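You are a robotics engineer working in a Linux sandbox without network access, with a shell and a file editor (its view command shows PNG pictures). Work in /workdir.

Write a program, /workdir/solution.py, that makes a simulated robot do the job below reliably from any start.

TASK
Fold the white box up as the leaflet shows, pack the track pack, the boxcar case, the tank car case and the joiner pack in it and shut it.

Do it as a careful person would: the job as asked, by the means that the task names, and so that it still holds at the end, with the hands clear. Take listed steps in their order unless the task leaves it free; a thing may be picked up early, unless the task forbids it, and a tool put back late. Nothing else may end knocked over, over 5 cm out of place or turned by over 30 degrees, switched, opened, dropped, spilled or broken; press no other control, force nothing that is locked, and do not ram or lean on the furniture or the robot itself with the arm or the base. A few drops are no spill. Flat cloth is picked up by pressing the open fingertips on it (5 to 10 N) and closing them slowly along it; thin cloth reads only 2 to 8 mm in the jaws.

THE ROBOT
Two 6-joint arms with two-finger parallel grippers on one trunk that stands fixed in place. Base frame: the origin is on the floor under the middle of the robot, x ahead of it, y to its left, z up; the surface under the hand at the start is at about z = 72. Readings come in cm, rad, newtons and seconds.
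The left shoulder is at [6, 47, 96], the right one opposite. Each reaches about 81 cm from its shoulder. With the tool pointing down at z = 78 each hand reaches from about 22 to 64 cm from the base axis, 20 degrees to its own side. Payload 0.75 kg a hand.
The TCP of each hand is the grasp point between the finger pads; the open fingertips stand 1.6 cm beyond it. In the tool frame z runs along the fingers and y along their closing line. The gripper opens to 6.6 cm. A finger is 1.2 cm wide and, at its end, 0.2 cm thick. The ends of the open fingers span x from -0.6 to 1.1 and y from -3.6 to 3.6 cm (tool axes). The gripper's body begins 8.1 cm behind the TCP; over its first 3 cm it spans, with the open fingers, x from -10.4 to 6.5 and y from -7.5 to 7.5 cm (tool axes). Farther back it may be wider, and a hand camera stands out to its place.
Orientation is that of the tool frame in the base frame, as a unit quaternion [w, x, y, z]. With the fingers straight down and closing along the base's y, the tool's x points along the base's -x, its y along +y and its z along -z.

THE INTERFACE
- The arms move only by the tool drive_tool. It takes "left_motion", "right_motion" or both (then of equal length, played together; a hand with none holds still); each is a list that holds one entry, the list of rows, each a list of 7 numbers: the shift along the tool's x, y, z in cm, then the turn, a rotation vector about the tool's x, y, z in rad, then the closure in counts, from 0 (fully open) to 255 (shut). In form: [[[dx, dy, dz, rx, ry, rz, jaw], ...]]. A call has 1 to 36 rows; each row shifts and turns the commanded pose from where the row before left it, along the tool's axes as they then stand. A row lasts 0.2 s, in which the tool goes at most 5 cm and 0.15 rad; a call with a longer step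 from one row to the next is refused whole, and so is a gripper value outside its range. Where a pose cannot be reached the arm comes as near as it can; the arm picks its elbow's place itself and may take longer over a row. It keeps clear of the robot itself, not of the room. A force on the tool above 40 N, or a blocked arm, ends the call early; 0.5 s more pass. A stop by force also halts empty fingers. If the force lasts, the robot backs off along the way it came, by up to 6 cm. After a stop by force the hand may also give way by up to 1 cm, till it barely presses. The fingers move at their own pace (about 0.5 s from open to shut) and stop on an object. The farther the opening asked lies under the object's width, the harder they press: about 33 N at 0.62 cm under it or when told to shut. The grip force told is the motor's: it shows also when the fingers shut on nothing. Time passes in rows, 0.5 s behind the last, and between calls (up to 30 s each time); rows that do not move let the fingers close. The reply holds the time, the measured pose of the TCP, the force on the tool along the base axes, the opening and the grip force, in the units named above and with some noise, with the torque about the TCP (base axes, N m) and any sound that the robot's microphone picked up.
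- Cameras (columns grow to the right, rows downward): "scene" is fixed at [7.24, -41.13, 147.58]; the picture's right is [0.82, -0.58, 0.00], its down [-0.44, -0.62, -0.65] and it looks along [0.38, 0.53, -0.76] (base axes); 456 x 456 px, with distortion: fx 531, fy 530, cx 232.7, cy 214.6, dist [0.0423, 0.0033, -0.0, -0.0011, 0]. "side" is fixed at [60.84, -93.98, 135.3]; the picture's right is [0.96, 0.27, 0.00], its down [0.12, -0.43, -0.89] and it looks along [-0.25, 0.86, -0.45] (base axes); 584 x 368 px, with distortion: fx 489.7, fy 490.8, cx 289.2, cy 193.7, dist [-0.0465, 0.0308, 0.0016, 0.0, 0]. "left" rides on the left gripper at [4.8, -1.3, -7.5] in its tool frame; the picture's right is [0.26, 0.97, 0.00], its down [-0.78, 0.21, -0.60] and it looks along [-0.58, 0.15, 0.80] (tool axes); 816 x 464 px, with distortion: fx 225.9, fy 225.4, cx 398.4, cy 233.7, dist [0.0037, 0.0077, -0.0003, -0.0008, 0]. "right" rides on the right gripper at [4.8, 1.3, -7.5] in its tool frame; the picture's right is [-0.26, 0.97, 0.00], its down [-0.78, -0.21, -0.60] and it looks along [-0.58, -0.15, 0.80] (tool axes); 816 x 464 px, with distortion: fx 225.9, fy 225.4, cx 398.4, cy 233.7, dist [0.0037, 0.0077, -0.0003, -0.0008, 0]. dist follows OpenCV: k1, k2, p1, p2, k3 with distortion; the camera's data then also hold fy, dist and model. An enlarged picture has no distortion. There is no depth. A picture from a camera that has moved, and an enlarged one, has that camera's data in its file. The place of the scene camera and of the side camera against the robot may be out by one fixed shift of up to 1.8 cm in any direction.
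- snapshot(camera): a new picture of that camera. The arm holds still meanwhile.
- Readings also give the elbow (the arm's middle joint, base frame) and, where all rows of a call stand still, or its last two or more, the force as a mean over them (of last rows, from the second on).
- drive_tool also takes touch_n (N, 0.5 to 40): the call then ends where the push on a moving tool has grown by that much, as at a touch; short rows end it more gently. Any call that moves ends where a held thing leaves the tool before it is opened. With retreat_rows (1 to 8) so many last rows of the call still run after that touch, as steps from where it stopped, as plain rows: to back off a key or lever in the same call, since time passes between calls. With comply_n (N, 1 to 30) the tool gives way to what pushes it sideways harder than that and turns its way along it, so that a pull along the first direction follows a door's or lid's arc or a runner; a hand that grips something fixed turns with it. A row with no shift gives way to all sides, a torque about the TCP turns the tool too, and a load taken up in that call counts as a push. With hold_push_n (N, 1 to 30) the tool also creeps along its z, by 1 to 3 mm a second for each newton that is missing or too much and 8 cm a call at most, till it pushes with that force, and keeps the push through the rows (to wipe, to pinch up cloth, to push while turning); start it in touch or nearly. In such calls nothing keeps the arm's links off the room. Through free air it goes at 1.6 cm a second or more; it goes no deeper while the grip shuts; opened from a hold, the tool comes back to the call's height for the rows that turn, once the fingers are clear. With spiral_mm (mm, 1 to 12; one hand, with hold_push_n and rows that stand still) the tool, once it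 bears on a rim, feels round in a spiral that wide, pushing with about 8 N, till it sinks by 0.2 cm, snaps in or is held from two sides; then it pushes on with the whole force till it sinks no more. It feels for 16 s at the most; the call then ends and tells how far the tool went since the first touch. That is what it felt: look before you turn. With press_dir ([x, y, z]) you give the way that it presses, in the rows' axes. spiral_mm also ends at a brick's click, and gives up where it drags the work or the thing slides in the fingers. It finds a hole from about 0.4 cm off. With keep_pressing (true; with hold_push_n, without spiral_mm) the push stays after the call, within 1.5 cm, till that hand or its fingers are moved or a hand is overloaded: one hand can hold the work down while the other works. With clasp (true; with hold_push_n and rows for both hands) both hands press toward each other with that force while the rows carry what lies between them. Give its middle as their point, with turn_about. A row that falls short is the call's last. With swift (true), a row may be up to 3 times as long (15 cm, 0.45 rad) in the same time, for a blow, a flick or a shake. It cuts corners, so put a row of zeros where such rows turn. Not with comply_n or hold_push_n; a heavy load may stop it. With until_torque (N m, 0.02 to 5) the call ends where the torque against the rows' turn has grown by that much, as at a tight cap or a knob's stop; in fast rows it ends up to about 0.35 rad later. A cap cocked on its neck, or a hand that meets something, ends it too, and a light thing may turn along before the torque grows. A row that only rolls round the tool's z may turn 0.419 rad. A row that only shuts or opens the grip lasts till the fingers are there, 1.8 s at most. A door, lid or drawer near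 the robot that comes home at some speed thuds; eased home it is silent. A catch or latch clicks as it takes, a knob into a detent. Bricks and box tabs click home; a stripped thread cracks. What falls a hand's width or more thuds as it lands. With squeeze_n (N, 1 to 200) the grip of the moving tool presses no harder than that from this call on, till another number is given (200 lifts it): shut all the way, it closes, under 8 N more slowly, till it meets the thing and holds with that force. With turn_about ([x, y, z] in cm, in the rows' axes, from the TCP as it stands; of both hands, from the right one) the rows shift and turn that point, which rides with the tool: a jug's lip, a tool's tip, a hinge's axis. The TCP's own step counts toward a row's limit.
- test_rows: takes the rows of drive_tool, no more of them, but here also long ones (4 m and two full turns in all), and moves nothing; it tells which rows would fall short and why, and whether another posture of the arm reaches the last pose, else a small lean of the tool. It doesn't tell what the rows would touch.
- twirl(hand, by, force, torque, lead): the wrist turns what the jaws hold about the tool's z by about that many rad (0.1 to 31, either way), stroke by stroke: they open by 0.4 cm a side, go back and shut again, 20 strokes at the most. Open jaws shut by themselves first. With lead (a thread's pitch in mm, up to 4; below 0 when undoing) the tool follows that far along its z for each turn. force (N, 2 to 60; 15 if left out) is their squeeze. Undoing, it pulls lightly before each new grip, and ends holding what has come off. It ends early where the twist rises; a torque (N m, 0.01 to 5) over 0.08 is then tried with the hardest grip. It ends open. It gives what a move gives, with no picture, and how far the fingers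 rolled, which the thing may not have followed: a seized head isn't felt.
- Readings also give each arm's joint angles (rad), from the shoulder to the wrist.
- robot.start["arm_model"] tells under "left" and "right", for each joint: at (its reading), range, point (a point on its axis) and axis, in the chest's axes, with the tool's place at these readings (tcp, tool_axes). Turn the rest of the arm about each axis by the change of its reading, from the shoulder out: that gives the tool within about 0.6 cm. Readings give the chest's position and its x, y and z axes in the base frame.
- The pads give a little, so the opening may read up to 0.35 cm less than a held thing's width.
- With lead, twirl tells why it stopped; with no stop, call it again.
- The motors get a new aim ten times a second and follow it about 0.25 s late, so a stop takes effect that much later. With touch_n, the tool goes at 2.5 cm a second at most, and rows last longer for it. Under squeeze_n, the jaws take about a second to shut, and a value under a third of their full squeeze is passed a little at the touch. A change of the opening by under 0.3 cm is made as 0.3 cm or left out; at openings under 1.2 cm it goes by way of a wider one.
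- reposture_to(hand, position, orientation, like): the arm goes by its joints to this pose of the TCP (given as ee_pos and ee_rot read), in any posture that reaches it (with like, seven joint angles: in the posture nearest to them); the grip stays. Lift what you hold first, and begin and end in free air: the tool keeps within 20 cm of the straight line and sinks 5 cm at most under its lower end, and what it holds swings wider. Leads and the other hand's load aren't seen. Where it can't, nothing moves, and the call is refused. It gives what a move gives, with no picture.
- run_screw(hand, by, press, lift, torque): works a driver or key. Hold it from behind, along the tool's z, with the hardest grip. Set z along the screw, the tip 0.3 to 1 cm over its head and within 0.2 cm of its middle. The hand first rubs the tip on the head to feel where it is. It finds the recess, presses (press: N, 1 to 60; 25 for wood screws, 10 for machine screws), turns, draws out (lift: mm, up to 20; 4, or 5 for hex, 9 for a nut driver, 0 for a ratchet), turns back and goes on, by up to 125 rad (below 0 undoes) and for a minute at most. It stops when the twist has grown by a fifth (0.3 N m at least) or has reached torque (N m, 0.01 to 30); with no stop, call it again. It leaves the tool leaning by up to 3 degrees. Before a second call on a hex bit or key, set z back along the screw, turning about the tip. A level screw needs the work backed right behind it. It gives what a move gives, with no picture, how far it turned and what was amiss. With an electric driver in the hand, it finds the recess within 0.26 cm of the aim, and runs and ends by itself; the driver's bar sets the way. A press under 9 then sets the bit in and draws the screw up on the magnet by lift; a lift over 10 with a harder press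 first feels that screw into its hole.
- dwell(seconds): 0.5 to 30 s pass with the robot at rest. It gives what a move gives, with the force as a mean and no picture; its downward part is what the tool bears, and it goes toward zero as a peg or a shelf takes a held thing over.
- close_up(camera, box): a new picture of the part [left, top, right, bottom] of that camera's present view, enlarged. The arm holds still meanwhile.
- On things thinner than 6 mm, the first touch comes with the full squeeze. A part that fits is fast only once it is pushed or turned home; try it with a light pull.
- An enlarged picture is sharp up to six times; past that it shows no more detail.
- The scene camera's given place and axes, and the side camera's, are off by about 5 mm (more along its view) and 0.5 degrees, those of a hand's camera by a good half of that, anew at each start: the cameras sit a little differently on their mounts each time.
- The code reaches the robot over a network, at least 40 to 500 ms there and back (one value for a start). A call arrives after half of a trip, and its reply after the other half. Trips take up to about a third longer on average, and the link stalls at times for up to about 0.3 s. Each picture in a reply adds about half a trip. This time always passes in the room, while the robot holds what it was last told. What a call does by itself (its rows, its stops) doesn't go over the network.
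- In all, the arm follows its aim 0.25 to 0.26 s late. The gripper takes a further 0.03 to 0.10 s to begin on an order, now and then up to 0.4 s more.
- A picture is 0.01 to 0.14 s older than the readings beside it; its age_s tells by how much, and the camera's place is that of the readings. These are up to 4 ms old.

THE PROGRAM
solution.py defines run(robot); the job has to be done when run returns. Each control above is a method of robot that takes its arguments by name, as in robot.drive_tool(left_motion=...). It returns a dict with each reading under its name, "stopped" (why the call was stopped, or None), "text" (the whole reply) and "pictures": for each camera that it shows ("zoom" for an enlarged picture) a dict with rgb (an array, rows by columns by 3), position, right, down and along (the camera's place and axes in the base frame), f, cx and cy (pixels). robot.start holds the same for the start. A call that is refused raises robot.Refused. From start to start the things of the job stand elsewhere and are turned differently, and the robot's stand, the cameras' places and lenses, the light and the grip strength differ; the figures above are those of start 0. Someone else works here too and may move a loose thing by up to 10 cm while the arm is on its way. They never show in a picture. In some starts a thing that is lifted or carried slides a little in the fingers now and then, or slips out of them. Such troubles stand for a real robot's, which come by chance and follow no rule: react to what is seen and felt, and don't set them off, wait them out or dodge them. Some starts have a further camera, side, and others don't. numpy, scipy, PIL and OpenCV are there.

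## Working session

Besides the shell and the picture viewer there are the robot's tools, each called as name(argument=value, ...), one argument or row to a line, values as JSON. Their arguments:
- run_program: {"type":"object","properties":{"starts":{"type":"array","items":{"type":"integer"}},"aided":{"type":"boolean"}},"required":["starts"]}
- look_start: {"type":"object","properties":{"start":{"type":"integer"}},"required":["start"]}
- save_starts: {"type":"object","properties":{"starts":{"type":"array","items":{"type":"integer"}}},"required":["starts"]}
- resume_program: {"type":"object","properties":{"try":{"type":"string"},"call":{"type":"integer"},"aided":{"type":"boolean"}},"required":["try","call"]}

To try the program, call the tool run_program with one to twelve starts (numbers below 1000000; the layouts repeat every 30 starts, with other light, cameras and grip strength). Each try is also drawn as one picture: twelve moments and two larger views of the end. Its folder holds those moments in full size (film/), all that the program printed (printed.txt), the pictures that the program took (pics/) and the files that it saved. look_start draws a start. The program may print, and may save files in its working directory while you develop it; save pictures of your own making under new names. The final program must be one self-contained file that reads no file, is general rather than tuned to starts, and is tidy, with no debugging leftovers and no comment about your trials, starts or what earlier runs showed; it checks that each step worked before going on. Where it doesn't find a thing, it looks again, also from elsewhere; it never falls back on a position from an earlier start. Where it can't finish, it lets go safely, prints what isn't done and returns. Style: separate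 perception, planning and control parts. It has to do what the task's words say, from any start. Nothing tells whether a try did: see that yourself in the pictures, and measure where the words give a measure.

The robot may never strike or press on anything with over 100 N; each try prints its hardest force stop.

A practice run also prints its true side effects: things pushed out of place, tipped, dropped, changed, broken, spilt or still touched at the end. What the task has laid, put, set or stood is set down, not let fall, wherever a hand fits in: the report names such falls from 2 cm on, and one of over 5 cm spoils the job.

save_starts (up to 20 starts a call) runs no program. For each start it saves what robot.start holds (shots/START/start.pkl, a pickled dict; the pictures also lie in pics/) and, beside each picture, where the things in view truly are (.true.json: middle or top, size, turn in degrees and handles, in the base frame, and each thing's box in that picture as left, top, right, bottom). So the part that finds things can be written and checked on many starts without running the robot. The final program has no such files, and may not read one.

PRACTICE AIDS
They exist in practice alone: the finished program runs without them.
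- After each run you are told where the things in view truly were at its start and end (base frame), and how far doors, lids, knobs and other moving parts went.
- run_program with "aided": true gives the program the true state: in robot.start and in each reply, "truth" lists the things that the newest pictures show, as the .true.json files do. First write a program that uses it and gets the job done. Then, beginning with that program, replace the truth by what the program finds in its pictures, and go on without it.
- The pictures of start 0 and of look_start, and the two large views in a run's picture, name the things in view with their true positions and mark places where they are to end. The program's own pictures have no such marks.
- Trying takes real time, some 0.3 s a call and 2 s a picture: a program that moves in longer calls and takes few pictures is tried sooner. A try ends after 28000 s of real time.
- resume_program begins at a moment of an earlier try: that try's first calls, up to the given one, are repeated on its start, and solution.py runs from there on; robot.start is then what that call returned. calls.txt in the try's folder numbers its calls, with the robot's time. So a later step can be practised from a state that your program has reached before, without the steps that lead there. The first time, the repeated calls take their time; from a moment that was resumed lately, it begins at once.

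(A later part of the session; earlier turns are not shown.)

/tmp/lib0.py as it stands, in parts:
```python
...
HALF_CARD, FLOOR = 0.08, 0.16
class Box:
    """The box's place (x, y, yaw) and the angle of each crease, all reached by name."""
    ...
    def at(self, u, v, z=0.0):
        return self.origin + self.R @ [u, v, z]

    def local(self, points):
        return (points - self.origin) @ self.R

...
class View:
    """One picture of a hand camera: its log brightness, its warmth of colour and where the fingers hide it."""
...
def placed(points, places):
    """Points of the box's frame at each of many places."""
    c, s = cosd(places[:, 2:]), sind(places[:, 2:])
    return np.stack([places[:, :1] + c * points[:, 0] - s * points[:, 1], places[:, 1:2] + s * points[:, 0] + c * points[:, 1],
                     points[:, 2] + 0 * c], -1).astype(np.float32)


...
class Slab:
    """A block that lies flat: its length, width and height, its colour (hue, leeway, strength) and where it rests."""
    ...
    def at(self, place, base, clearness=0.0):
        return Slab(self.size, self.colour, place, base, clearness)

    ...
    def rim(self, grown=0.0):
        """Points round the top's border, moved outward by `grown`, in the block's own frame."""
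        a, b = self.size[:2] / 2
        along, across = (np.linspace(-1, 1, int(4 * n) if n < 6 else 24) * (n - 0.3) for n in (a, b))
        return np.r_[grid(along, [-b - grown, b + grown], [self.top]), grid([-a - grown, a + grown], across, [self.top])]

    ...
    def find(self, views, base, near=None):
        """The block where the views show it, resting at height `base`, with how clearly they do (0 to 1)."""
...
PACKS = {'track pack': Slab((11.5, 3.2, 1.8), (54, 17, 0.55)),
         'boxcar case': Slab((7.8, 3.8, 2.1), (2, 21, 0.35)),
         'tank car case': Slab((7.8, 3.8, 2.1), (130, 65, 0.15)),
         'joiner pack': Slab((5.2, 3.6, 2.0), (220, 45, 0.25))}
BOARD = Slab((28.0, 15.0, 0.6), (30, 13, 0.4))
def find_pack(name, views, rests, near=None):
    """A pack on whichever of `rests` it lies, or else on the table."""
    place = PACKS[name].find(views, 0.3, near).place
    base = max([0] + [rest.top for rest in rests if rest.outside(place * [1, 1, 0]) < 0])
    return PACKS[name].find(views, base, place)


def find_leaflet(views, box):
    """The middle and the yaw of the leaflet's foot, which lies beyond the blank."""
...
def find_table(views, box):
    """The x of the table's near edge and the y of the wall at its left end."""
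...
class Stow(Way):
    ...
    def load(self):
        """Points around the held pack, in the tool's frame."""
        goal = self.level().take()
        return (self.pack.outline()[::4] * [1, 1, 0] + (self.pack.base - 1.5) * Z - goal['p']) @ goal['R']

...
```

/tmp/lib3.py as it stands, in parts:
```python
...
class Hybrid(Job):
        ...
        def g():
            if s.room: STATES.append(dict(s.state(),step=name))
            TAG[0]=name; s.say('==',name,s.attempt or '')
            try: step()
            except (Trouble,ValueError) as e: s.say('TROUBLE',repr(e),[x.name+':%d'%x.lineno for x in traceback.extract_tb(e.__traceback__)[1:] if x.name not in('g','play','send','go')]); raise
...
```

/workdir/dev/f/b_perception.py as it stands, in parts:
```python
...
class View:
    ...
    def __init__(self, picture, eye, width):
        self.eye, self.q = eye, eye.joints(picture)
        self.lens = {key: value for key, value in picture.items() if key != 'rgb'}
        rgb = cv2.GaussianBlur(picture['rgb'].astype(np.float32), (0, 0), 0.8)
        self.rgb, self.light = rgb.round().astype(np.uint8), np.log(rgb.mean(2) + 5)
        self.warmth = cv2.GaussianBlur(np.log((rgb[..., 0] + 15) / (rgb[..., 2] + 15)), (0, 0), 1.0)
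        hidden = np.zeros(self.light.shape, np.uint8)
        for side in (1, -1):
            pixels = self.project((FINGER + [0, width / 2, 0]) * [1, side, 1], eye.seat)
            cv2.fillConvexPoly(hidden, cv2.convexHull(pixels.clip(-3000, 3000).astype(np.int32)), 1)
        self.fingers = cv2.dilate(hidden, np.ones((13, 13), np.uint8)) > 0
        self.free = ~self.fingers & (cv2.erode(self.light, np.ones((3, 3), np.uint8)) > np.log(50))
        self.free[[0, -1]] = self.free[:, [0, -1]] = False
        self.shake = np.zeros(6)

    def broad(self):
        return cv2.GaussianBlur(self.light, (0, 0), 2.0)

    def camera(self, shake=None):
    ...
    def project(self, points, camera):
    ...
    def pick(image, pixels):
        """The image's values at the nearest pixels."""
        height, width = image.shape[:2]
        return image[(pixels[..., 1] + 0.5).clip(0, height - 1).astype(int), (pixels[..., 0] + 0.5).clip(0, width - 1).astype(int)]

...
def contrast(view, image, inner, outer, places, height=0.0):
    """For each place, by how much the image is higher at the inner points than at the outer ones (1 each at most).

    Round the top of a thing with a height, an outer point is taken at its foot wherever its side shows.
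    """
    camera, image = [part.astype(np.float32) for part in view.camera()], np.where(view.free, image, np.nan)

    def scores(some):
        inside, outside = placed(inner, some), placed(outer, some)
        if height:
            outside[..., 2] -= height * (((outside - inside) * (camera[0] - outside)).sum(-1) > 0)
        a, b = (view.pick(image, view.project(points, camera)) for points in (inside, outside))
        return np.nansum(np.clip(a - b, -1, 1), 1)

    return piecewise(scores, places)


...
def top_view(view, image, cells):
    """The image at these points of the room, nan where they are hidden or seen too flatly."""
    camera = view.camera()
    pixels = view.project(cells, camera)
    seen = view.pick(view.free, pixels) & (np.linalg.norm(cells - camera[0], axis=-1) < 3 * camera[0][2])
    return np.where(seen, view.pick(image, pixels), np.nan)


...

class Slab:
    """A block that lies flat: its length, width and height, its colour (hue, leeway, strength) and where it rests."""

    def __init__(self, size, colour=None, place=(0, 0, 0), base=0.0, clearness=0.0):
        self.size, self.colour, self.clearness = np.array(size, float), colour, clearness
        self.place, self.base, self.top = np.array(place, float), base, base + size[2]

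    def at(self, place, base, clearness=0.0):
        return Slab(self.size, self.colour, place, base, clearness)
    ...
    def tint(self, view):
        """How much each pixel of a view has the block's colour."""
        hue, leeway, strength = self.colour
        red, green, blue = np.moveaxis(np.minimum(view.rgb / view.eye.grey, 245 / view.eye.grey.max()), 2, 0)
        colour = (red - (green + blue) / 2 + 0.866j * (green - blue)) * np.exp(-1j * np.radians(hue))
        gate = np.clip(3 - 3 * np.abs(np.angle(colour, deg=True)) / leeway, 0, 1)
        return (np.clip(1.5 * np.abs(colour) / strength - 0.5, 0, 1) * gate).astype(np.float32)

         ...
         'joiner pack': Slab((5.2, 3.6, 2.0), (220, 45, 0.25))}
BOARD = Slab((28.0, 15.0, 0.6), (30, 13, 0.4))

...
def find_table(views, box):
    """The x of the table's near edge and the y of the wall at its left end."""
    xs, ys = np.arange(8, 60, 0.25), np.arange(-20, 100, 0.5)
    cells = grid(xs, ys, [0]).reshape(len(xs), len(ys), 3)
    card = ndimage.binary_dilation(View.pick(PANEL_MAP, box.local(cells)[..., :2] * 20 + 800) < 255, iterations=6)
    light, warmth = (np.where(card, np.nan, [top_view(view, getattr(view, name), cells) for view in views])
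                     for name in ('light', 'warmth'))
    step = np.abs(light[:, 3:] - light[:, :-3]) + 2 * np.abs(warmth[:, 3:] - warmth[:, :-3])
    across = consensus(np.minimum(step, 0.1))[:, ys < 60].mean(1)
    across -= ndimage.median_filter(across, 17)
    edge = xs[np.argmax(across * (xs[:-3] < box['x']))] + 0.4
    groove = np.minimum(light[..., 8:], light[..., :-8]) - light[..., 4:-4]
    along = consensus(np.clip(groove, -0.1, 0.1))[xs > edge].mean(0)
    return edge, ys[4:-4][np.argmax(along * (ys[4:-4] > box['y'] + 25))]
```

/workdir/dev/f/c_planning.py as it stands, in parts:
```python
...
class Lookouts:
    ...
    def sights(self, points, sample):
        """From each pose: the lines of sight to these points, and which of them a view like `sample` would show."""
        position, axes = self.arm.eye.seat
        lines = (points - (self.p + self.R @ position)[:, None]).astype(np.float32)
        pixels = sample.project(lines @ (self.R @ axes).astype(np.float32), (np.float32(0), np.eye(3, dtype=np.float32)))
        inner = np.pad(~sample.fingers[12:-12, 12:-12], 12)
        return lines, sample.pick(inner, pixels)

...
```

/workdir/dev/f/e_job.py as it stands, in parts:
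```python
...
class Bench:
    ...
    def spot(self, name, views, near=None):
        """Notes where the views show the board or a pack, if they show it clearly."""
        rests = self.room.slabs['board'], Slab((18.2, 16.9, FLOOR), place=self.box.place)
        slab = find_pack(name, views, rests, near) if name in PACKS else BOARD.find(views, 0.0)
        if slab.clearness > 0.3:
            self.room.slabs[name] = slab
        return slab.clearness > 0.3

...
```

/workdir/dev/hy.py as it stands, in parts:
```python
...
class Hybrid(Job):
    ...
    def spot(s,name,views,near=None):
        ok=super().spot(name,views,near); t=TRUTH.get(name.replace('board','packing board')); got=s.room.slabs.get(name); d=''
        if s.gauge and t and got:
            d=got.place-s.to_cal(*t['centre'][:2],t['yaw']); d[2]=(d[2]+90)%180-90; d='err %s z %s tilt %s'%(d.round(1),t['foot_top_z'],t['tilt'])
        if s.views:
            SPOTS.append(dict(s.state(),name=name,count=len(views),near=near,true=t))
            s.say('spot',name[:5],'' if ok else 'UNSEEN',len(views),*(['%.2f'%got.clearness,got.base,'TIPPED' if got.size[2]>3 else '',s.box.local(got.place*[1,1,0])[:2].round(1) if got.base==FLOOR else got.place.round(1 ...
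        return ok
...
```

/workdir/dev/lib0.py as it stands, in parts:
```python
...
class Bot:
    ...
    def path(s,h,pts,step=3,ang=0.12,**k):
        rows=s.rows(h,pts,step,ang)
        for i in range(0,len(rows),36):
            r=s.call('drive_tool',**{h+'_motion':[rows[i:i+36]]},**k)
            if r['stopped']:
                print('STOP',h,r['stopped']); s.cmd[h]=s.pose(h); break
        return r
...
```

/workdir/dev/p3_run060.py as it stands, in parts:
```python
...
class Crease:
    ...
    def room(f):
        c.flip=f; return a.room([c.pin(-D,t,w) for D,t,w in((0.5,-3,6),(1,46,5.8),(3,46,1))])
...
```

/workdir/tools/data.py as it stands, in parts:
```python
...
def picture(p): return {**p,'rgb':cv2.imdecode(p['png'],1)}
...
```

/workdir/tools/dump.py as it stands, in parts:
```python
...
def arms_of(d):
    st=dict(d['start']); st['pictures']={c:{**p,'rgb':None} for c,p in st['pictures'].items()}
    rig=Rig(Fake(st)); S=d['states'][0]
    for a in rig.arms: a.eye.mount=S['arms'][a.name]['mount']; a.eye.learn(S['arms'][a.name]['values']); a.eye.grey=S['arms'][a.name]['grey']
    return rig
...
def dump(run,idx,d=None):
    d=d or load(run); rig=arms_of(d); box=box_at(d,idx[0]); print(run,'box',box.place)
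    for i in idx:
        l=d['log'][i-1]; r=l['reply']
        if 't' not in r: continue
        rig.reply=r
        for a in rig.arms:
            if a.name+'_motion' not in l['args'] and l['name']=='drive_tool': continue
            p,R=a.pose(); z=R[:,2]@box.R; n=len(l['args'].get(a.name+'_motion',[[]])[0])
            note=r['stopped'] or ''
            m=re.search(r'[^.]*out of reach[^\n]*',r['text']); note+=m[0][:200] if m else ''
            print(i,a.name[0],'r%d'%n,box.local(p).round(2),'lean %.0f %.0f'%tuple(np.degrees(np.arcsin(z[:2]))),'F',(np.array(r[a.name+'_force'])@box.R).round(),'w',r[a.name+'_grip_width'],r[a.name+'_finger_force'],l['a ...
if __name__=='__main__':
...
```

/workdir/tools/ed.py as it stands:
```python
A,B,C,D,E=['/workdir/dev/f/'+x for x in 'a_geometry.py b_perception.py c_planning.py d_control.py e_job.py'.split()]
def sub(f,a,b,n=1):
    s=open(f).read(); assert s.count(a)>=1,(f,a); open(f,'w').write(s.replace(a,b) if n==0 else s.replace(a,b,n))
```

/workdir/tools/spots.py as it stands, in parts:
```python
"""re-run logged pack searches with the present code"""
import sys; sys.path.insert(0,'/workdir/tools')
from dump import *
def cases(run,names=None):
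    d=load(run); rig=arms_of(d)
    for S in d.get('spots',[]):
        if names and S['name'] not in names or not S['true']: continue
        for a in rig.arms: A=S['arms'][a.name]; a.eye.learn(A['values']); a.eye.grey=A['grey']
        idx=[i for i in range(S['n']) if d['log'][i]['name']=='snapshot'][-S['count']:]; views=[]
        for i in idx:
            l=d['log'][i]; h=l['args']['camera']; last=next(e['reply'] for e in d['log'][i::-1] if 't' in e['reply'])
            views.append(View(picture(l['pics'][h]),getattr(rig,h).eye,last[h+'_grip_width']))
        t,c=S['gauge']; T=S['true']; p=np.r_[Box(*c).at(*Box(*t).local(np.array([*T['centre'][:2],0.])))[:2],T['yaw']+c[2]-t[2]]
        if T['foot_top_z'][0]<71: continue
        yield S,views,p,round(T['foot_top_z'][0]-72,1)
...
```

View /workdir/pics/t.png

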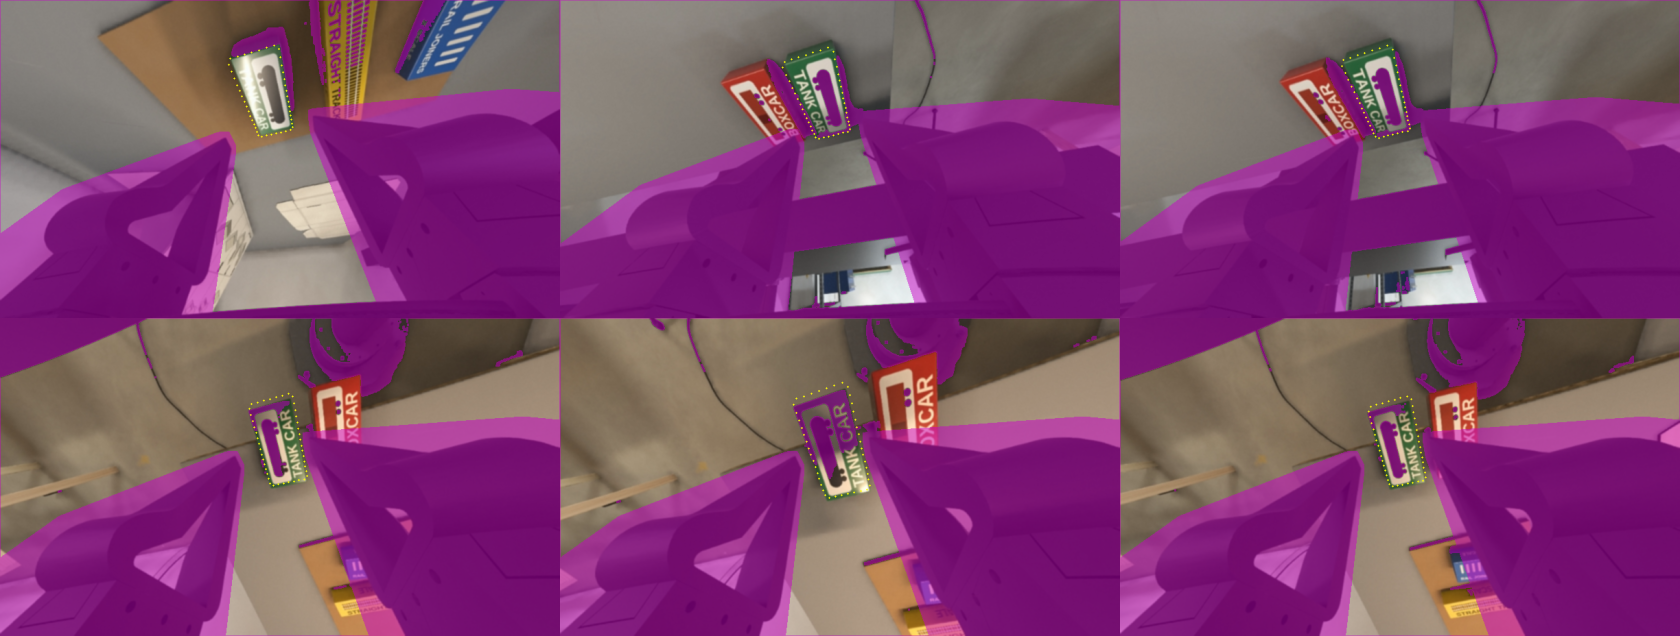

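```bash
cd /workdir && cp -r dev/f dev/f_067 && cat > /tmp/e1.py <<'EOF'
import sys; sys.path.insert(0,'/workdir/tools')
from ed import *
sub(B,'''        self.fingers = cv2.dilate(hidden, np.ones((13, 13), np.uint8)) > 0
        self.free = ~self.fingers & (cv2.erode(self.light, np.ones((3, 3), np.uint8)) > np.log(50))
        self.free[[0, -1]] = self.free[:, [0, -1]] = False
''','''        self.hidden = cv2.dilate(hidden, np.ones((13, 13), np.uint8)) > 0
        self.hidden[[0, -1]] = self.hidden[:, [0, -1]] = True
        self.free = ~self.hidden & (cv2.erode(self.light, np.ones((3, 3), np.uint8)) > np.log(50))
''')
sub(B,'''    def broad(self):
        return cv2.GaussianBlur(self.light, (0, 0), 2.0)
''','''    def masked(self, image):
        """The image with nan where the fingers or other black things are."""
        return np.where(self.free, image, np.nan)

    def broad(self):
        return self.masked(cv2.GaussianBlur(self.light, (0, 0), 2.0))
''')
sub(B,"camera, image = [part.astype(np.float32) for part in view.camera()], np.where(view.free, image, np.nan)","camera = [part.astype(np.float32) for part in view.camera()]")
sub(B,'''    """The image at these points of the room, nan where they are hidden or seen too flatly."""
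    camera = view.camera()
    pixels = view.project(cells, camera)
    seen = view.pick(view.free, pixels) & (np.linalg.norm(cells - camera[0], axis=-1) < 3 * camera[0][2])
    return np.where(seen, view.pick(image, pixels), np.nan)
''','''    """The image at these points of the room, nan where they are seen too flatly."""
    camera = view.camera()
    steep = np.linalg.norm(cells - camera[0], axis=-1) < 3 * camera[0][2]
    return np.where(steep, view.pick(image, view.project(cells, camera)), np.nan)
''')
sub(B,'''        """How much each pixel of a view has the block's colour."""''','''        """How much each pixel of a view has the block's colour, be it in the shade; nan where it is hidden."""''')
sub(B,'''        return (np.clip(1.5 * np.abs(colour) / strength - 0.5, 0, 1) * gate).astype(np.float32)''','''        vividness = np.abs(colour) / strength / np.clip((red + green + blue) / 3 + SHADE, SHADE, 1)
        return np.where(view.hidden, np.nan, np.clip(1.5 * vividness - 0.5, 0, 1) * gate).astype(np.float32)''')
sub(B,"class Slab:","SHADE = float(__import__('os').environ.get('SH', 1))\n\n\nclass Slab:")
sub(B,'''    light, warmth = (np.where(card, np.nan, [top_view(view, getattr(view, name), cells) for view in views])
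                     for name in ('light', 'warmth'))''','''    light, warmth = (np.where(card, np.nan, [top_view(view, view.masked(getattr(view, name)), cells) for view in views])
                     for name in ('light', 'warmth'))''')
sub(C,"~sample.fingers[","~sample.hidden[")
EOF
python3 /tmp/e1.py; grep -n "fingers\b" dev/f/b_perception.py | head; R=$(cd runs; ls -d 066_* 067_* | while read r; do [ -f $r/log.pkl ] && echo $r; done); (SH=1 OMP_NUM_THREADS=1 python3 tools/spots.py tan,tra,box,joi,boa $R > /tmp/o1.txt & SH=0.4 OMP_NUM_THREADS=1 python3 tools/spots.py tan,tra,box,joi,boa $R > /tmp/o2.txt; wait); cat /tmp/o1.txt; echo; cat /tmp/o2.txt
```

```text
46:    """One picture of a hand camera: its log brightness, its warmth of colour and where the fingers hide it."""
64:        """The image with nan where the fingers or other black things are."""
board multi 20 unseen 3 clear [0.25 0.3  0.42] err [0.35 0.43 0.51] yaw [0.39 1.46 1.46]
boxcar case single 43 unseen 0 clear [0.72 0.84 0.98] err [0.21 0.34 0.54] yaw [0.77 2.25 4.25]
boxcar case multi 77 unseen 0 clear [0.32 0.75 0.97] err [0.16 0.37 2.69] yaw [ 0.79  2.23 89.14]
joiner pack single 19 unseen 0 clear [0.73 0.75 1.  ] err [0.2  0.61 1.27] yaw [0.59 1.57 2.22]
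joiner pack multi 74 unseen 0 clear [0.36 0.95 1.  ] err [0.22 0.47 1.02] yaw [0.57 1.28 7.2 ]
tank car case single 44 unseen 0 clear [0.64 0.84 0.98] err [0.26 0.39 0.48] yaw [0.88 1.85 3.08]
tank car case multi 73 unseen 1 clear [0.02 0.81 1.  ] err [0.2  0.35 1.1 ] yaw [0.69 1.41 2.3 ]
track pack single 11 unseen 0 clear [0.65 0.74 0.82] err [0.24 0.34 0.4 ] yaw [0.71 1.14 1.26]
track pack multi 74 unseen 4 clear [0.   0.62 0.92] err [0.17 0.33 0.7 ] yaw [0.52 1.32 3.2 ]
066_start65 879 track pack 3 0.2 [  0.    -9.53  -2.49 -26.61]
066_start65 879 tank car case 3 0.2 [  0.02 -26.58 -27.6   86.39]
066_start72 844 boxcar case 3 0.2 [ 0.32 -1.71 -2.08 89.14]
066_start76 1183 track pack 3 0.2 [ 0.34  0.54 -0.44 -3.2 ]
066_start76 1183 boxcar case 3 0.2 [ 0.71  0.2   1.04 -1.53]
066_start76 1187 joiner pack 2 0.6 [0.52 0.95 0.37 1.3 ]
066_start76 1189 joiner pack 1 0.6 [ 0.73  0.76  0.52 -0.2 ]
066_start76 1209 joiner pack 2 0.6 [ 0.36  0.07  0.23 -7.2 ]
066_start76 1214 joiner pack 1 0.6 [ 0.73  0.29 -1.23  1.8 ]
066_start76 1236 joiner pack 3 0.2 [0.76 0.13 0.6  0.8 ]
066_start77 1487 track pack 2 0.2 [ 0.38 -0.06 -0.07 -2.08]
066_start77 1487 boxcar case 2 0.2 [0.67 0.76 0.01 2.42]
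066_start77 1487 tank car case 2 0.2 [ 0.55  0.03  0.93 -1.08]
066_start82 909 boxcar case 3 0.2 [ 0.71 -0.1   1.07 -1.54]
066_start82 953 track pack 3 0.2 [  0.09  -1.31  -7.   -19.26]
066_start82 953 boxcar case 3 0.2 [ 0.41 -0.09  1.12 -0.54]
066_start82 953 tank car case 3 0.2 [ 0.61 -0.12  1.09 -0.54]
066_start82 965 track pack 3 0.2 [  0.19  -3.79  -4.39 -89.24]
066_start82 1012 track pack 2 0.2 [  0.21   0.97   3.38 -29.54]
067_start24 97 boxcar case 1 0.2 [0.81 0.08 0.01 4.25]
067_start71 80 board 2 0.0 [ 0.3   7.71 -3.69 89.03]
067_start82 105 board 2 0.0 [ 0.25  3.88 -7.94 89.97]

board multi 20 unseen 3 clear [0.26 0.3  0.42] err [0.35 0.43 0.51] yaw [0.39 1.46 1.46]
boxcar case single 43 unseen 0 clear [0.72 0.84 0.97] err [0.22 0.34 0.54] yaw [0.77 2.58 4.25]
boxcar case multi 77 unseen 0 clear [0.32 0.75 0.97] err [0.16 0.35 2.69] yaw [ 0.76  2.11 89.14]
joiner pack single 19 unseen 0 clear [0.73 0.81 1.  ] err [0.21 0.6  1.13] yaw [0.59 1.3  2.14]
joiner pack multi 74 unseen 0 clear [0.44 0.95 1.  ] err [0.22 0.47 1.02] yaw [ 0.57  1.32 14.5 ]
tank car case single 44 unseen 0 clear [0.64 0.89 1.  ] err [0.26 0.36 0.5 ] yaw [0.71 1.87 3.08]
tank car case multi 73 unseen 1 clear [0.02 0.81 0.99] err [0.21 0.35 1.1 ] yaw [0.63 1.25 3.14]
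track pack single 11 unseen 0 clear [0.65 0.74 0.82] err [0.24 0.34 0.4 ] yaw [0.66 1.14 1.26]
track pack multi 74 unseen 4 clear [0.   0.62 0.91] err [0.17 0.33 0.4 ] yaw [0.53 1.31 2.08]
066_start65 879 track pack 3 0.2 [  0.    -9.53  -2.49 -26.61]
066_start65 879 tank car case 3 0.2 [  0.02 -26.58 -27.6   86.39]
066_start72 844 boxcar case 3 0.2 [ 0.32 -1.71 -2.08 89.14]
066_start76 1183 track pack 3 0.2 [ 0.41  0.22 -0.19  0.8 ]
066_start76 1183 boxcar case 3 0.2 [ 0.71  0.2   1.04 -1.53]
066_start76 1187 joiner pack 2 0.6 [0.52 0.95 0.37 1.3 ]
066_start76 1189 joiner pack 1 0.6 [0.73 0.71 0.51 0.05]
066_start76 1209 joiner pack 2 0.6 [  0.44   0.15  -0.57 -14.5 ]
066_start76 1214 joiner pack 1 0.6 [ 0.82  0.26 -1.1   2.14]
066_start76 1236 joiner pack 3 0.2 [ 0.79  0.01  0.5  -4.2 ]
066_start77 1487 track pack 2 0.2 [ 0.38 -0.06 -0.07 -2.08]
066_start77 1487 boxcar case 2 0.2 [0.68 0.76 0.01 2.42]
066_start77 1487 tank car case 2 0.2 [ 0.55 -0.01  0.92 -0.41]
066_start82 909 boxcar case 3 0.2 [ 0.71 -0.1   1.07 -1.54]
066_start82 953 track pack 3 0.2 [  0.09  -1.31  -7.   -19.26]
066_start82 953 boxcar case 3 0.2 [ 0.41 -0.09  1.12 -0.54]
066_start82 953 tank car case 3 0.2 [ 0.61 -0.12  1.09 -0.54]
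066_start82 965 track pack 3 0.2 [ 0.18 -2.07 -0.77 26.46]
066_start82 1012 track pack 2 0.2 [  0.21   0.97   3.38 -29.54]
067_start24 97 boxcar case 1 0.2 [0.81 0.08 0.01 4.25]
067_start71 80 board 2 0.0 [ 0.3   7.71 -3.69 89.03]
067_start82 105 board 2 0.0 [ 0.26  3.9  -7.94 89.97]
```

```bash
cd /workdir && cat > /tmp/e2.py <<'EOF'
import sys; sys.path.insert(0,'/workdir/tools')
from ed import *
sub(B,"SHADE = float(__import__('os').environ.get('SH', 1))\n\n\n","")
sub(B,'''        vividness = np.abs(colour) / strength / np.clip((red + green + blue) / 3 + SHADE, SHADE, 1)
        return np.where(view.hidden, np.nan, np.clip(1.5 * vividness - 0.5, 0, 1) * gate).astype(np.float32)''','''        share = np.clip(1.5 * np.abs(colour) / strength - 0.5, 0, 1) * gate
        return np.where(view.hidden, np.nan, share).astype(np.float32)''')
sub(B,"has the block's colour, be it in the shade; nan where it is hidden.","has the block's colour; nan where it is hidden.")
EOF
python3 /tmp/e2.py; cat > /tmp/px.py <<'EOF'
import sys; sys.path.insert(0,'/workdir/tools')
from spots import *
ims=[]
for run in sys.argv[1:]:
  for S,views,p,base in cases(run,['board']):
    p=p+90*Z; out=[]
    for v in views:
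        sl=BOARD.at(p,0); px=v.project(placed(sl.rim(-0.6),p[None])[0],v.camera()); ok=~v.pick(v.hidden,px)
        c=(v.pick(v.rgb,px)[ok]/v.eye.grey); col=c[:,0]-(c[:,1]+c[:,2])/2+0.866j*(c[:,1]-c[:,2])
        out.append('seen %.2f hue %s str %s'%(ok.mean(),np.percentile(np.angle(col,deg=True),[20,50,80]).round() if ok.any() else '',np.percentile(abs(col),[20,50]) if ok.any() else ''))
    res=[]
    for colour in (30,13,0.4),(30,13,0.28),(30,18,0.28):
        f=Slab(BOARD.size,colour).find(views,0.0); g=Slab(BOARD.size,colour).find(views,0.0,p+[2,2,0]); res.append('%.2f/%.1f %.2f/%.1f'%(f.clearness,np.hypot(*(f.place-p)[:2]),g.clearness,np.hypot(*(g.place-p)[:2])))
    print(run,S['n'],' | '.join(out),' ; '.join(res))
EOF
R=$(cd runs; ls -d 066_* 067_* | while read r; do [ -f $r/log.pkl ] && echo $r; done); OMP_NUM_THREADS=1 python3 /tmp/px.py $R
```

```text
066_start65 130 seen 0.29 hue [29. 30. 31.] str [0.4  0.42] | seen 0.33 hue [30. 31. 32.] str [0.36 0.39] 0.30/0.2 0.29/0.2 ; 0.33/0.2 0.34/0.2 ; 0.34/0.2 0.34/0.2
066_start65 135 seen 0.77 hue [29. 30. 31.] str [0.32 0.39] | seen 0.41 hue [29. 30. 31.] str [0.33 0.38] 0.44/0.2 0.44/0.3 ; 0.67/0.1 0.68/0.1 ; 0.67/0.1 0.69/0.1
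066_start68 85 seen 0.74 hue [25. 30. 31.] str [0.37 0.39] | seen 0.60 hue [ 9. 30. 31.] str [0.35 0.39] 0.39/0.3 0.38/0.2 ; 0.43/12.2 0.62/0.2 ; 0.61/0.2 0.63/0.2
066_start68 685 seen 0.38 hue [30. 31. 32.] str [0.33 0.37] | seen 0.54 hue [30. 31. 31.] str [0.37 0.41] 0.46/0.2 0.45/0.2 ; 0.53/0.1 0.53/0.1 ; 0.53/0.1 0.53/0.1
066_start82 77 seen 0.76 hue [24. 32. 32.] str [0.34 0.38] | seen 0.44 hue [31. 32. 33.] str [0.29 0.33] 0.46/0.3 0.45/0.4 ; 0.66/0.3 0.64/0.3 ; 0.65/0.3 0.64/0.3
066_start82 107 seen 0.74 hue [24. 32. 33.] str [0.34 0.38] | seen 0.44 hue [31. 32. 33.] str [0.32 0.35] 0.46/0.4 0.44/0.4 ; 0.65/0.3 0.66/0.3 ; 0.65/0.3 0.66/0.3
066_start82 136 seen 0.75 hue [28. 32. 33.] str [0.32 0.37] | seen 0.42 hue [31. 32. 33.] str [0.31 0.36] 0.41/0.3 0.43/0.3 ; 0.62/0.3 0.62/0.3 ; 0.62/0.3 0.62/0.3
066_start88 1081 seen 0.64 hue [30. 31. 31.] str [0.32 0.38] | seen 0.46 hue [30. 31. 31.] str [0.37 0.43] 0.35/0.4 0.35/0.4 ; 0.53/0.3 0.55/0.3 ; 0.53/0.3 0.55/0.3
066_start88 1156 seen 0.64 hue [30. 31. 32.] str [0.3  0.36] | seen 0.44 hue [30. 31. 32.] str [0.35 0.41] 0.30/0.4 0.29/0.4 ; 0.51/0.3 0.52/0.3 ; 0.51/0.3 0.52/0.3
066_start88 1233 seen 0.60 hue [30. 31. 32.] str [0.3  0.36] | seen 0.46 hue [31. 31. 32.] str [0.37 0.43] 0.31/0.4 0.32/0.4 ; 0.51/0.3 0.52/0.3 ; 0.51/0.3 0.52/0.3
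067_start20 78 seen 0.67 hue [29. 31. 32.] str [0.35 0.38] | seen 0.47 hue [30. 31. 32.] str [0.24 0.38] 0.42/0.1 0.44/0.2 ; 0.44/5.2 0.63/0.1 ; 0.63/0.1 0.63/0.1
067_start71 80 seen 0.46 hue [30. 32. 32.] str [0.32 0.36] | seen 0.76 hue [ 6. 30. 32.] str [0.27 0.37] 0.30/8.5 0.30/8.6 ; 0.40/0.3 0.41/0.3 ; 0.40/0.3 0.42/0.4
067_start71 86 seen 1.00 hue [29. 31. 32.] str [0.35 0.38] | seen 0.91 hue [27. 31. 32.] str [0.29 0.36] | seen 0.90 hue [28. 31. 32.] str [0.31 0.4 ] 0.52/0.3 0.59/0.3 ; 0.86/0.3 0.90/0.3 ; 0.86/0.3 0.91/0.3
067_start74 80 seen 0.81 hue [20. 32. 32.] str [0.33 0.36] | seen 0.32 hue [31. 32. 33.] str [0.33 0.38] 0.40/0.4 0.42/0.4 ; 0.67/0.3 0.66/0.3 ; 0.33/8.8 0.68/0.3
067_start74 110 seen 0.80 hue [23. 32. 32.] str [0.4  0.43] | seen 0.31 hue [31. 32. 32.] str [0.34 0.38] 0.56/0.4 0.57/0.4 ; 0.73/0.3 0.72/0.3 ; 0.74/0.3 0.73/0.3
067_start74 141 seen 0.80 hue [23. 31. 32.] str [0.34 0.36] | seen 0.31 hue [31. 32. 33.] str [0.32 0.38] 0.42/0.3 0.43/0.3 ; 0.67/0.2 0.66/0.2 ; 0.68/0.3 0.67/0.2
067_start82 77 seen 0.74 hue [27. 31. 32.] str [0.33 0.38] | seen 0.42 hue [31. 32. 32.] str [0.3  0.34] 0.44/0.4 0.44/0.4 ; 0.64/0.3 0.66/0.3 ; 0.65/0.3 0.66/0.3
067_start82 105 seen 0.64 hue [12. 31. 32.] str [0.34 0.38] | seen 0.15 hue [32. 32. 33.] str [0.37 0.39] 0.25/8.8 0.44/0.3 ; 0.29/8.8 0.61/0.3 ; 0.29/8.8 0.61/0.2
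067_start82 111 seen 0.92 hue [30. 31. 32.] str [0.32 0.38] | seen 0.86 hue [30. 32. 33.] str [0.23 0.36] | seen 0.59 hue [31. 32. 33.] str [0.35 0.38] 0.51/0.5 0.52/0.5 ; 0.70/0.4 0.69/0.4 ; 0.70/0.4 0.70/0.4
067_start89 78 seen 0.83 hue [29. 32. 33.] str [0.28 0.35] | seen 0.60 hue [30. 32. 33.] str [0.35 0.39] 0.46/0.4 0.44/0.4 ; 0.71/0.4 0.73/0.4 ; 0.74/0.4 0.75/0.4
```

```bash
cd /workdir && cat > /tmp/e3.py <<'EOF'
import sys; sys.path.insert(0,'/workdir/tools')
from ed import *
sub(B,"(30, 13, 0.4))","(30, 15, 0.3))")
sub(E,'''        rests = self.room.slabs['board'], Slab((18.2, 16.9, FLOOR), place=self.box.place)
        slab = find_pack(name, views, rests, near) if name in PACKS else BOARD.find(views, 0.0)
''','''        board, floor = self.room.slabs['board'], Slab((18.2, 16.9, FLOOR), place=self.box.place)
        slab = find_pack(name, views, (board, floor), near) if name in PACKS else BOARD.find(views, 0.0, board.place)
''')
EOF
python3 /tmp/e3.py; cat > tools/rooms.py <<'EOF'
"""re-run the mapping of the room on logged surveys"""
import sys; sys.path.insert(0,'/workdir/tools')
from dump import *
for run in sys.argv[1:]:
    d=load(run); rig=arms_of(d); S=d['states'][0]; views=[]; T={}
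    for l in d['log'][:S['n']]:
        if 't' in l['reply']: last=l['reply']
        T.update({t['name']:t for t in l['reply'].get('truth') or []})
        if l['name']=='snapshot': h=l['args']['camera']; views.append(View(picture(l['pics'][h]),getattr(rig,h).eye,last[h+'_grip_width']))
    b=S['box']; box=Box(b['x'],b['y'],b['yaw']); t,c=S['gauge']; out=[]
    cal=lambda q: np.r_[Box(*c).at(*Box(*t).local(np.array([*q['centre'][:2],0.])))[:2],q['yaw']+c[2]-t[2]]
    for vs in views[:6],views:
        board=BOARD.find(vs,0.0); o=['board %.2f/%.1f'%(board.clearness,np.hypot(*(board.place-cal(T['packing board']))[:2]))]
        for k in PACKS: f=find_pack(k,vs,[board]); o.append('%.2f/%.1f'%(f.clearness,np.hypot(*(f.place-cal(T[k]))[:2])))
        out.append(' '.join(o))
    print(run,' | '.join(out),'table %.1f %.1f'%find_table(views,box),'was %.1f %.1f'%S['room'][:2],find_leaflet(views,box)-S['room'][2],flush=True)
EOF
(OMP_NUM_THREADS=1 python3 tools/rooms.py 066_start{65,68,72,76,77,82,88} 067_start20 > /tmp/o1.txt 2>&1 & OMP_NUM_THREADS=1 python3 tools/rooms.py 067_start{21,24,26,71,74,76,77,82,89} > /tmp/o2.txt 2>&1; wait); cat /tmp/o1.txt /tmp/o2.txt
```

```text
066_start65 board 0.66/0.0 0.91/0.1 0.99/0.1 0.93/0.1 1.00/0.1 | board 0.70/0.1 0.98/0.2 0.99/0.1 0.99/0.2 1.00/0.2 table 16.6 84.0 was 16.6 84.0 [ 0.   0.5 -0.5]
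066_start68 board 0.64/0.1 0.93/0.1 0.94/0.1 0.97/0.1 1.00/0.1 | board 0.64/0.1 1.00/0.1 0.89/0.0 1.00/0.1 1.00/0.1 table 22.1 74.0 was 22.1 74.0 [0. 0. 0.]
066_start72 board 0.62/0.2 0.71/0.3 0.82/0.2 0.93/0.3 0.92/0.1 | board 0.64/0.2 0.85/0.2 0.89/0.2 0.97/0.3 0.91/0.1 table 20.9 79.5 was 20.9 79.5 [ 0.  -0.5  0. ]
066_start76 board 0.63/0.3 0.87/0.3 0.81/0.3 0.84/0.2 0.40/0.0 | board 0.68/0.3 1.00/0.3 0.93/0.3 0.88/0.2 1.00/0.2 table 11.4 83.5 was 32.6 83.5 [ 0.   0.  -0.5]
066_start77 board 0.67/0.1 0.83/0.1 0.99/0.2 0.61/0.3 0.89/0.2 | board 0.67/0.1 0.99/0.2 0.99/0.2 0.95/0.3 0.98/0.2 table 26.6 79.0 was 26.6 79.0 [0. 0. 0.]
066_start82 board 0.58/0.1 0.87/0.3 0.87/0.2 0.68/0.2 0.89/0.5 | board 0.59/0.2 0.98/0.4 0.95/0.3 0.96/0.3 0.94/0.4 table 31.6 79.5 was 31.6 79.5 [0.  0.  1.5]
066_start88 board 0.70/0.3 0.98/0.3 0.99/0.3 0.88/0.4 0.96/0.4 | board 0.70/0.3 0.99/0.3 0.99/0.2 0.86/0.4 0.94/0.4 table 26.9 68.5 was 26.9 68.5 [ 0.  -0.5 -0.5]
067_start20 board 0.59/0.1 0.92/0.1 0.81/0.1 0.87/0.1 0.99/0.1 | board 0.64/0.1 0.95/0.1 0.93/0.1 0.97/0.2 1.00/0.3 table 26.9 84.5 was 26.6 84.5 [0. 0. 0.]
067_start21 board 0.70/0.1 0.88/0.1 0.73/0.1 0.75/0.2 0.24/48.6 | board 0.69/0.1 0.99/0.1 0.99/0.1 0.99/0.2 1.00/0.3 table 21.6 84.0 was 21.9 84.0 [0. 0. 0.]
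067_start24 board 0.65/0.3 0.87/0.4 0.99/0.3 1.00/0.1 0.93/0.2 | board 0.73/0.3 0.94/0.3 0.98/0.3 1.00/0.2 0.95/0.2 table 15.4 65.0 was 10.4 64.0 [0. 0. 0.]
067_start26 board 0.68/0.1 0.99/0.1 0.93/0.3 0.99/0.3 0.99/0.1 | board 0.70/0.1 0.98/0.2 0.94/0.3 0.98/0.3 0.99/0.2 table 22.1 69.0 was 21.9 69.0 [0. 0. 0.]
067_start71 board 0.69/0.2 0.93/0.2 0.82/0.3 0.80/0.3 1.00/0.2 | board 0.65/0.2 0.99/0.2 0.99/0.3 0.96/0.4 0.99/0.3 table 16.1 89.0 was 16.1 89.0 [0. 0. 0.]
067_start74 board 0.59/0.1 0.91/0.2 0.84/0.3 0.94/0.3 1.00/0.3 | board 0.61/0.2 0.93/0.2 0.98/0.4 1.00/0.3 1.00/0.4 table 16.9 89.0 was 16.9 89.0 [0. 0. 0.]
067_start76 board 0.60/0.3 0.86/0.3 0.94/0.3 0.81/0.2 0.40/0.1 | board 0.69/0.3 0.99/0.3 0.91/0.3 0.88/0.2 1.00/0.2 table 11.4 83.5 was 32.6 83.5 [0.25 0.   0.5 ]
067_start77 board 0.65/0.1 0.83/0.1 0.98/0.2 0.74/0.3 0.89/0.2 | board 0.65/0.1 0.99/0.2 1.00/0.1 0.90/0.3 1.00/0.2 table 26.6 79.0 was 26.6 79.0 [-0.25  0.   -0.5 ]
067_start82 board 0.58/0.2 0.83/0.3 0.89/0.2 0.70/0.3 0.93/0.5 | board 0.62/0.2 0.98/0.3 0.95/0.2 0.98/0.3 0.86/0.4 table 31.6 79.5 was 31.6 79.5 [0.  0.5 0.5]
067_start89 board 0.55/0.3 0.93/0.3 0.74/0.4 1.00/0.3 0.92/0.3 | board 0.56/0.3 0.99/0.3 0.71/0.4 0.99/0.3 1.00/0.3 table 21.6 84.5 was 21.6 84.5 [0. 0. 0.]
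```

```bash
cd /workdir && cat dev/s71.py; grep -h -E "abut|spot board|TROUBLE" runs/067_start{20,71,74,82,89}/diag.txt | cut -c1-170 | head -50; cat tools/ptrace.py
```

```text
_agenda=Hybrid.agenda
VAR=[0]; SAY=[None]
def tp(s,name):
    t=TRUTH[name]; c=s.to_cal(*t['centre'][:2],t['yaw']); return np.r_[s.box.local(c*[1,1,0])[:2],(c[2]-s.box['yaw'])%180]
def set_down(s,arm,put):
    v=VAR[0]; TAG[0]='inhand'; view=arm.look(); TAG[0]='trial'
    name=s.current.name; p=arm.pose()[0]; seen=PACKS[name].find([view],p[2]-0.8,p*[1,1,0]); t=TRUTH.get(name)
    if t: s.say('inhand',name[:5],'%.2f'%seen.clearness,'seen',((seen.place*[1,1,0]-p)@s.box.R)[:2],'true',((s.to_cal(*t['centre'][:2],t['yaw'])*[1,1,0]-p)@s.box.R)[:2],'yaw %.0f %.0f'%(seen.place[2]%180,t['yaw']%180),'tilt',t['tilt'],t['foot_top_z'],'%.1f'%p[2])
    arm.go(dict(p=put['p'] + 0.6 * Z), STILL, step=1.2); arm.settle(); arm.go(dict(p=put['p'] - 0.1 * Z), STILL, step=0.4)
    def note(lab):
        if v: s.say('   V%d'%v,lab,'w %.2f f %.1f'%(arm.width,s.rig.reply[arm.name+'_finger_force']),'A',tp(s,'boxcar case'),'B',tp(s,'tank car case'))
    w=arm.width; note('down')
    if v in(0,1): arm.go(*[dict(w=w+play) for play in (0,0.35,0.7)],STILL)
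    if v==2: arm.go(*[dict(w=w+play) for play in (0,0.35,0.7)],STILL,squeeze_n=200)
    if v==3:
        arm.go(dict(w=w-0.05),STILL,STILL); note('relax'); arm.go(dict(w=w+0.35),STILL,STILL); note('a'); arm.go(dict(w=w+0.7),STILL)
    if v==4:
        arm.go(STILL,STILL,STILL,STILL,squeeze_n=3); note('relax'); arm.go(*[dict(w=w+play) for play in (0,0.35,0.7)],STILL,STILL,STILL)
    if v==5: arm.go(dict(w=w+0.4),STILL,STILL)
    if v==6:
        arm.go(dict(w=w-0.3),STILL,STILL,squeeze_n=200); note('relax'); arm.go(dict(w=w+0.05),STILL,STILL); note('a'); arm.go(dict(w=w+0.4),STILL,STILL); note('b'); arm.go(dict(w=w+0.75),STILL)
    note('open')
    arm.go(dict(p=put['p'] - 3 * put['R'][:, 2]), dict(p=put['p'] - 3 * put['R'][:, 2] + 6 * Z), STILL, step=2); note('away')
Hybrid.set_down=set_down
_carry=Hybrid.carry
def carry(s,way,end): s.current=way; _carry(s,way,end)
Hybrid.carry=carry
Room.holding=lambda s,box:s
def hard(s):
    s.seek(PACKS)
    for name in PACKS:
        gs=s.grasps(name); best=max([g.limit for g in gs],default=0)
        if best<0.75:
            s.say('hard',name,best,s.room.slabs[name].place)
            if not gs: continue
            rating,*move=s.room.relaying(gs,s.ways.puts(name,s.room.slabs[name],PLAN[name][:2])[:8])
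            if rating>0: s.carry(*move); s.seek([name])
def trials(s):
    room=s.room; s.doubts=(); s.views=[]
    if not hasattr(s,'virtual'):
        P=grid(np.arange(28,50,1.5),np.arange(-35,20,1.5),[0.,45,90,-45]); rims=placed(grid(np.arange(-9,9.1,3),[-5,0,5],[0]),P)
        P=P[(room.gaps(rims).min(1)>2)&(room.slabs['board'].outside(rims).min(1)>1.5)&(rims[...,0].min(1)>room.edge+2)]
        way=[w for w in s.ways.puts('boxcar case',room.slabs['boxcar case'],(0,0)) if w.arm is s.right and not w.half]
        s.virtual=s.box.moved(P[room.best(way,s.box,P).argmax()]); s.todo=[0]+list(np.roll([1,2,3,4,5,6],int(s.box['x']*10))); s.say('virtual',s.virtual.place)
    s.box=s.virtual
    while s.todo:
        v=VAR[0]=s.todo[0]; name='tank car case' if v else 'boxcar case'; s.views=[]; s.seek([name]); s.views=[1]
        if v: a=tp(s,'boxcar case'); s.spots[name]=np.array([a[0]+(4.75 if a[0]<0 else -4.75),a[1]])
        else: s.spots[name]=np.array([0.,0])
        s.room.finger_room=lambda *a:1
        gs=[g for g in s.grasps(name) if g.spin==90 and abs(g.lean)<=30]; way=max(gs,key=lambda g:room.fitness(g,s.box)-g.winding(s.box)/10)
        s.carry(way,way.laid(s.box)); s.todo.pop(0)
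def short_agenda(s):
    a=_agenda(s); return {**{k:a[k] for k in list(a)[:2]},'hard':lambda: hard(s),'trials':lambda: trials(s)}
Hybrid.agenda=short_agenda
_afresh=Hybrid.look_afresh
def look_afresh(s):
    if s.attempt>2: raise SystemError
    s.withdraw() if hasattr(s,'virtual') else _afresh(s)
Hybrid.look_afresh=look_afresh
#59 t282 abut left 270 -1.0 20 -1 [46.68  3.88  0.27]
#78 t337 spot board  2 0.42 0.0  [ 53.3  -8.6 -18.5] err [-0.1 -0.1 89.6] z [72.0, 72.6] tilt 0
#82 t344 TROUBLE Trouble('the board did not give way') ['make_room:2183']
#201 t615 TROUBLE Trouble('the tank car case is not to be seen') ['<lambda>:2618', 'trials:2611', 'seek:1822']
#234 t710 TROUBLE Trouble('the tank car case is not to be seen') ['<lambda>:2618', 'trials:2611', 'seek:1822']
#267 t804 TROUBLE Trouble('the tank car case is not to be seen') ['<lambda>:2618', 'trials:2611', 'seek:1822']
#62 t279 abut left 270 -0.25 0 1 [34.23  3.05  0.2 ]
#80 t332 spot board UNSEEN 2 0.48 0.0  [39.8 -2.8 25.5] err [-2.   2.6 88. ] z [72.0, 72.6] tilt 0
#86 t346 spot board  3 0.52 0.0  [41.6 -5.6 27. ] err [-0.2 -0.2 89.5] z [72.0, 72.6] tilt 0
#176 t554 TROUBLE Trouble('the tank car case is not to be seen') ['<lambda>:2618', 'trials:2611', 'seek:1822']
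#208 t637 TROUBLE Trouble('the tank car case is not to be seen') ['<lambda>:2618', 'trials:2611', 'seek:1822']
#240 t720 TROUBLE Trouble('the tank car case is not to be seen') ['<lambda>:2618', 'trials:2611', 'seek:1822']
#60 t254 abut left 270 -0.25 20 1 [45.23  4.14  0.51]
#80 t305 spot board  2 0.40 0.0  [ 44.7  -4.8 -17.5] err [-0.2 -0.3 89.8] z [72.0, 72.6] tilt 0
#84 t313 TROUBLE Trouble('the board did not give way') ['make_room:2183']
#91 t337 abut left 270 -0.25 10 1 [44.59  3.3   0.36]
#110 t391 spot board  2 0.56 0.0  [ 44.5  -5.2 -16. ] err [ -0.2  -0.3 -89.7] z [72.0, 72.6] tilt 0
#114 t400 TROUBLE Trouble('the board did not give way') ['make_room:2183']
#121 t424 abut left 270 -0.25 10 1 [44.2   2.85  0.36]
#141 t478 spot board  2 0.42 0.0  [ 44.6  -5.3 -16. ] err [ -0.2  -0.3 -89.7] z [72.0, 72.6] tilt 0
#233 t653 TROUBLE Trouble('the tank car case is not to be seen') ['<lambda>:2618', 'trials:2611', 'seek:1822']
#264 t730 TROUBLE Trouble('the tank car case is not to be seen') ['<lambda>:2618', 'trials:2611', 'seek:1822']
#295 t806 TROUBLE Trouble('the tank car case is not to be seen') ['<lambda>:2618', 'trials:2611', 'seek:1822']
#57 t257 abut left 270 -1.0 20 1 [44.76  2.46  0.51]
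#77 t312 spot board  2 0.44 0.0  [ 51.6  -9.1 -14. ] err [-0.4 -0.1 90. ] z [72.0, 72.6] tilt 0
#81 t320 TROUBLE Trouble('the board did not give way') ['make_room:2183']
#87 t340 abut left 270 -1.0 20 1 [43.72  0.74  0.51]
#105 t397 spot board UNSEEN 2 0.44 0.0  [ 51.6  -9.1 -14. ] err [-0.4  0.2 89. ] z [72.0, 72.6] tilt 0
#111 t408 spot board  3 0.51 0.0  [ 51.4  -9.4 -13. ] err [-0.5 -0.1 90. ] z [72.0, 72.6] tilt 0
#205 t601 TROUBLE Trouble('the tank car case is not to be seen') ['<lambda>:2618', 'trials:2611', 'seek:1822']
#238 t692 TROUBLE Trouble('the tank car case is not to be seen') ['<lambda>:2618', 'trials:2611', 'seek:1822']
#271 t784 TROUBLE Trouble('the tank car case is not to be seen') ['<lambda>:2618', 'trials:2611', 'seek:1822']
#58 t254 abut left 270 -0.75 0 1 [41.98  4.33  0.2 ]
#78 t308 spot board  2 0.46 0.0  [ 41.6  -8.6 -36.5] err [  0.4  -0.2 -89.6] z [72.0, 72.6] tilt 0
#168 t495 TROUBLE Trouble('the tank car case is not to be seen') ['<lambda>:2618', 'trials:2611', 'seek:1822']
#199 t574 TROUBLE Trouble('the tank car case is not to be seen') ['<lambda>:2618', 'trials:2611', 'seek:1822']
#230 t653 TROUBLE Trouble('the tank car case is not to be seen') ['<lambda>:2618', 'trials:2611', 'seek:1822']
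"""ptrace.py run first last : fingertip in the box frame + true packs in the true box frame, when they change"""
import sys; sys.path.insert(0,'/workdir/tools')
from dump import *
def ptrace(run,a,b,d=None):
    d=d or load(run); rig=arms_of(d); box=box_at(d,a); T={}; last={}
    for i,l in enumerate(d['log'][:b],1):
        r=l['reply']; now={t['name'].replace('white box ',''):t for t in r.get('truth') or []}; T.update(now)
        if i<a-1 or 't' not in r: continue
        if i==a-1 or not last: B0=Box(*T['white box']['centre'][:2],T['white box']['yaw'])
        B=Box(*T['white box']['centre'][:2],T['white box']['yaw'])
        cur={'B':(*B0.local(B.origin)[:2].round(1).tolist(),B['yaw']-B0['yaw'])}
        for n in PACKS:
            if n in T: cur[n[:3]]=(*B.local(np.r_[T[n]['centre'][:2],0])[:2].round(1).tolist(),round(T[n]['foot_top_z'][0]-72,1),(T[n]['yaw']-B['yaw'])%180,T[n]['tilt'])
        ch=' '.join('%s%s'%(k,str(v).replace(' ','')) for k,v in cur.items() if k not in last or np.abs(np.subtract(v,last[k])*[1,1,1,.1,.1][:len(v)]).max()>0.15)
        for k,v in cur.items():
            if k not in last or np.abs(np.subtract(v,last[k])*[1,1,1,.1,.1][:len(v)]).max()>0.15: last[k]=v
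        rig.reply=r
        for arm in rig.arms:
            if arm.name+'_motion' in l['args']:
                p,R=arm.pose(); z=R[:,2]@box.R
                print(i,arm.name[0],box.local(p).round(1),'ln %.0f %.0f x%+.0f'%(*np.degrees(np.arcsin(z[:2])),np.sign((R[:,0]@box.R)[1])),'w',r[arm.name+'_grip_width'],'g%.0f'%r[arm.name+'_finger_force'],ch,(r['stopped'] or '')[:50])
if __name__=='__main__':
    ptrace(sys.argv[1],int(sys.argv[2]),int(sys.argv[3]))
```

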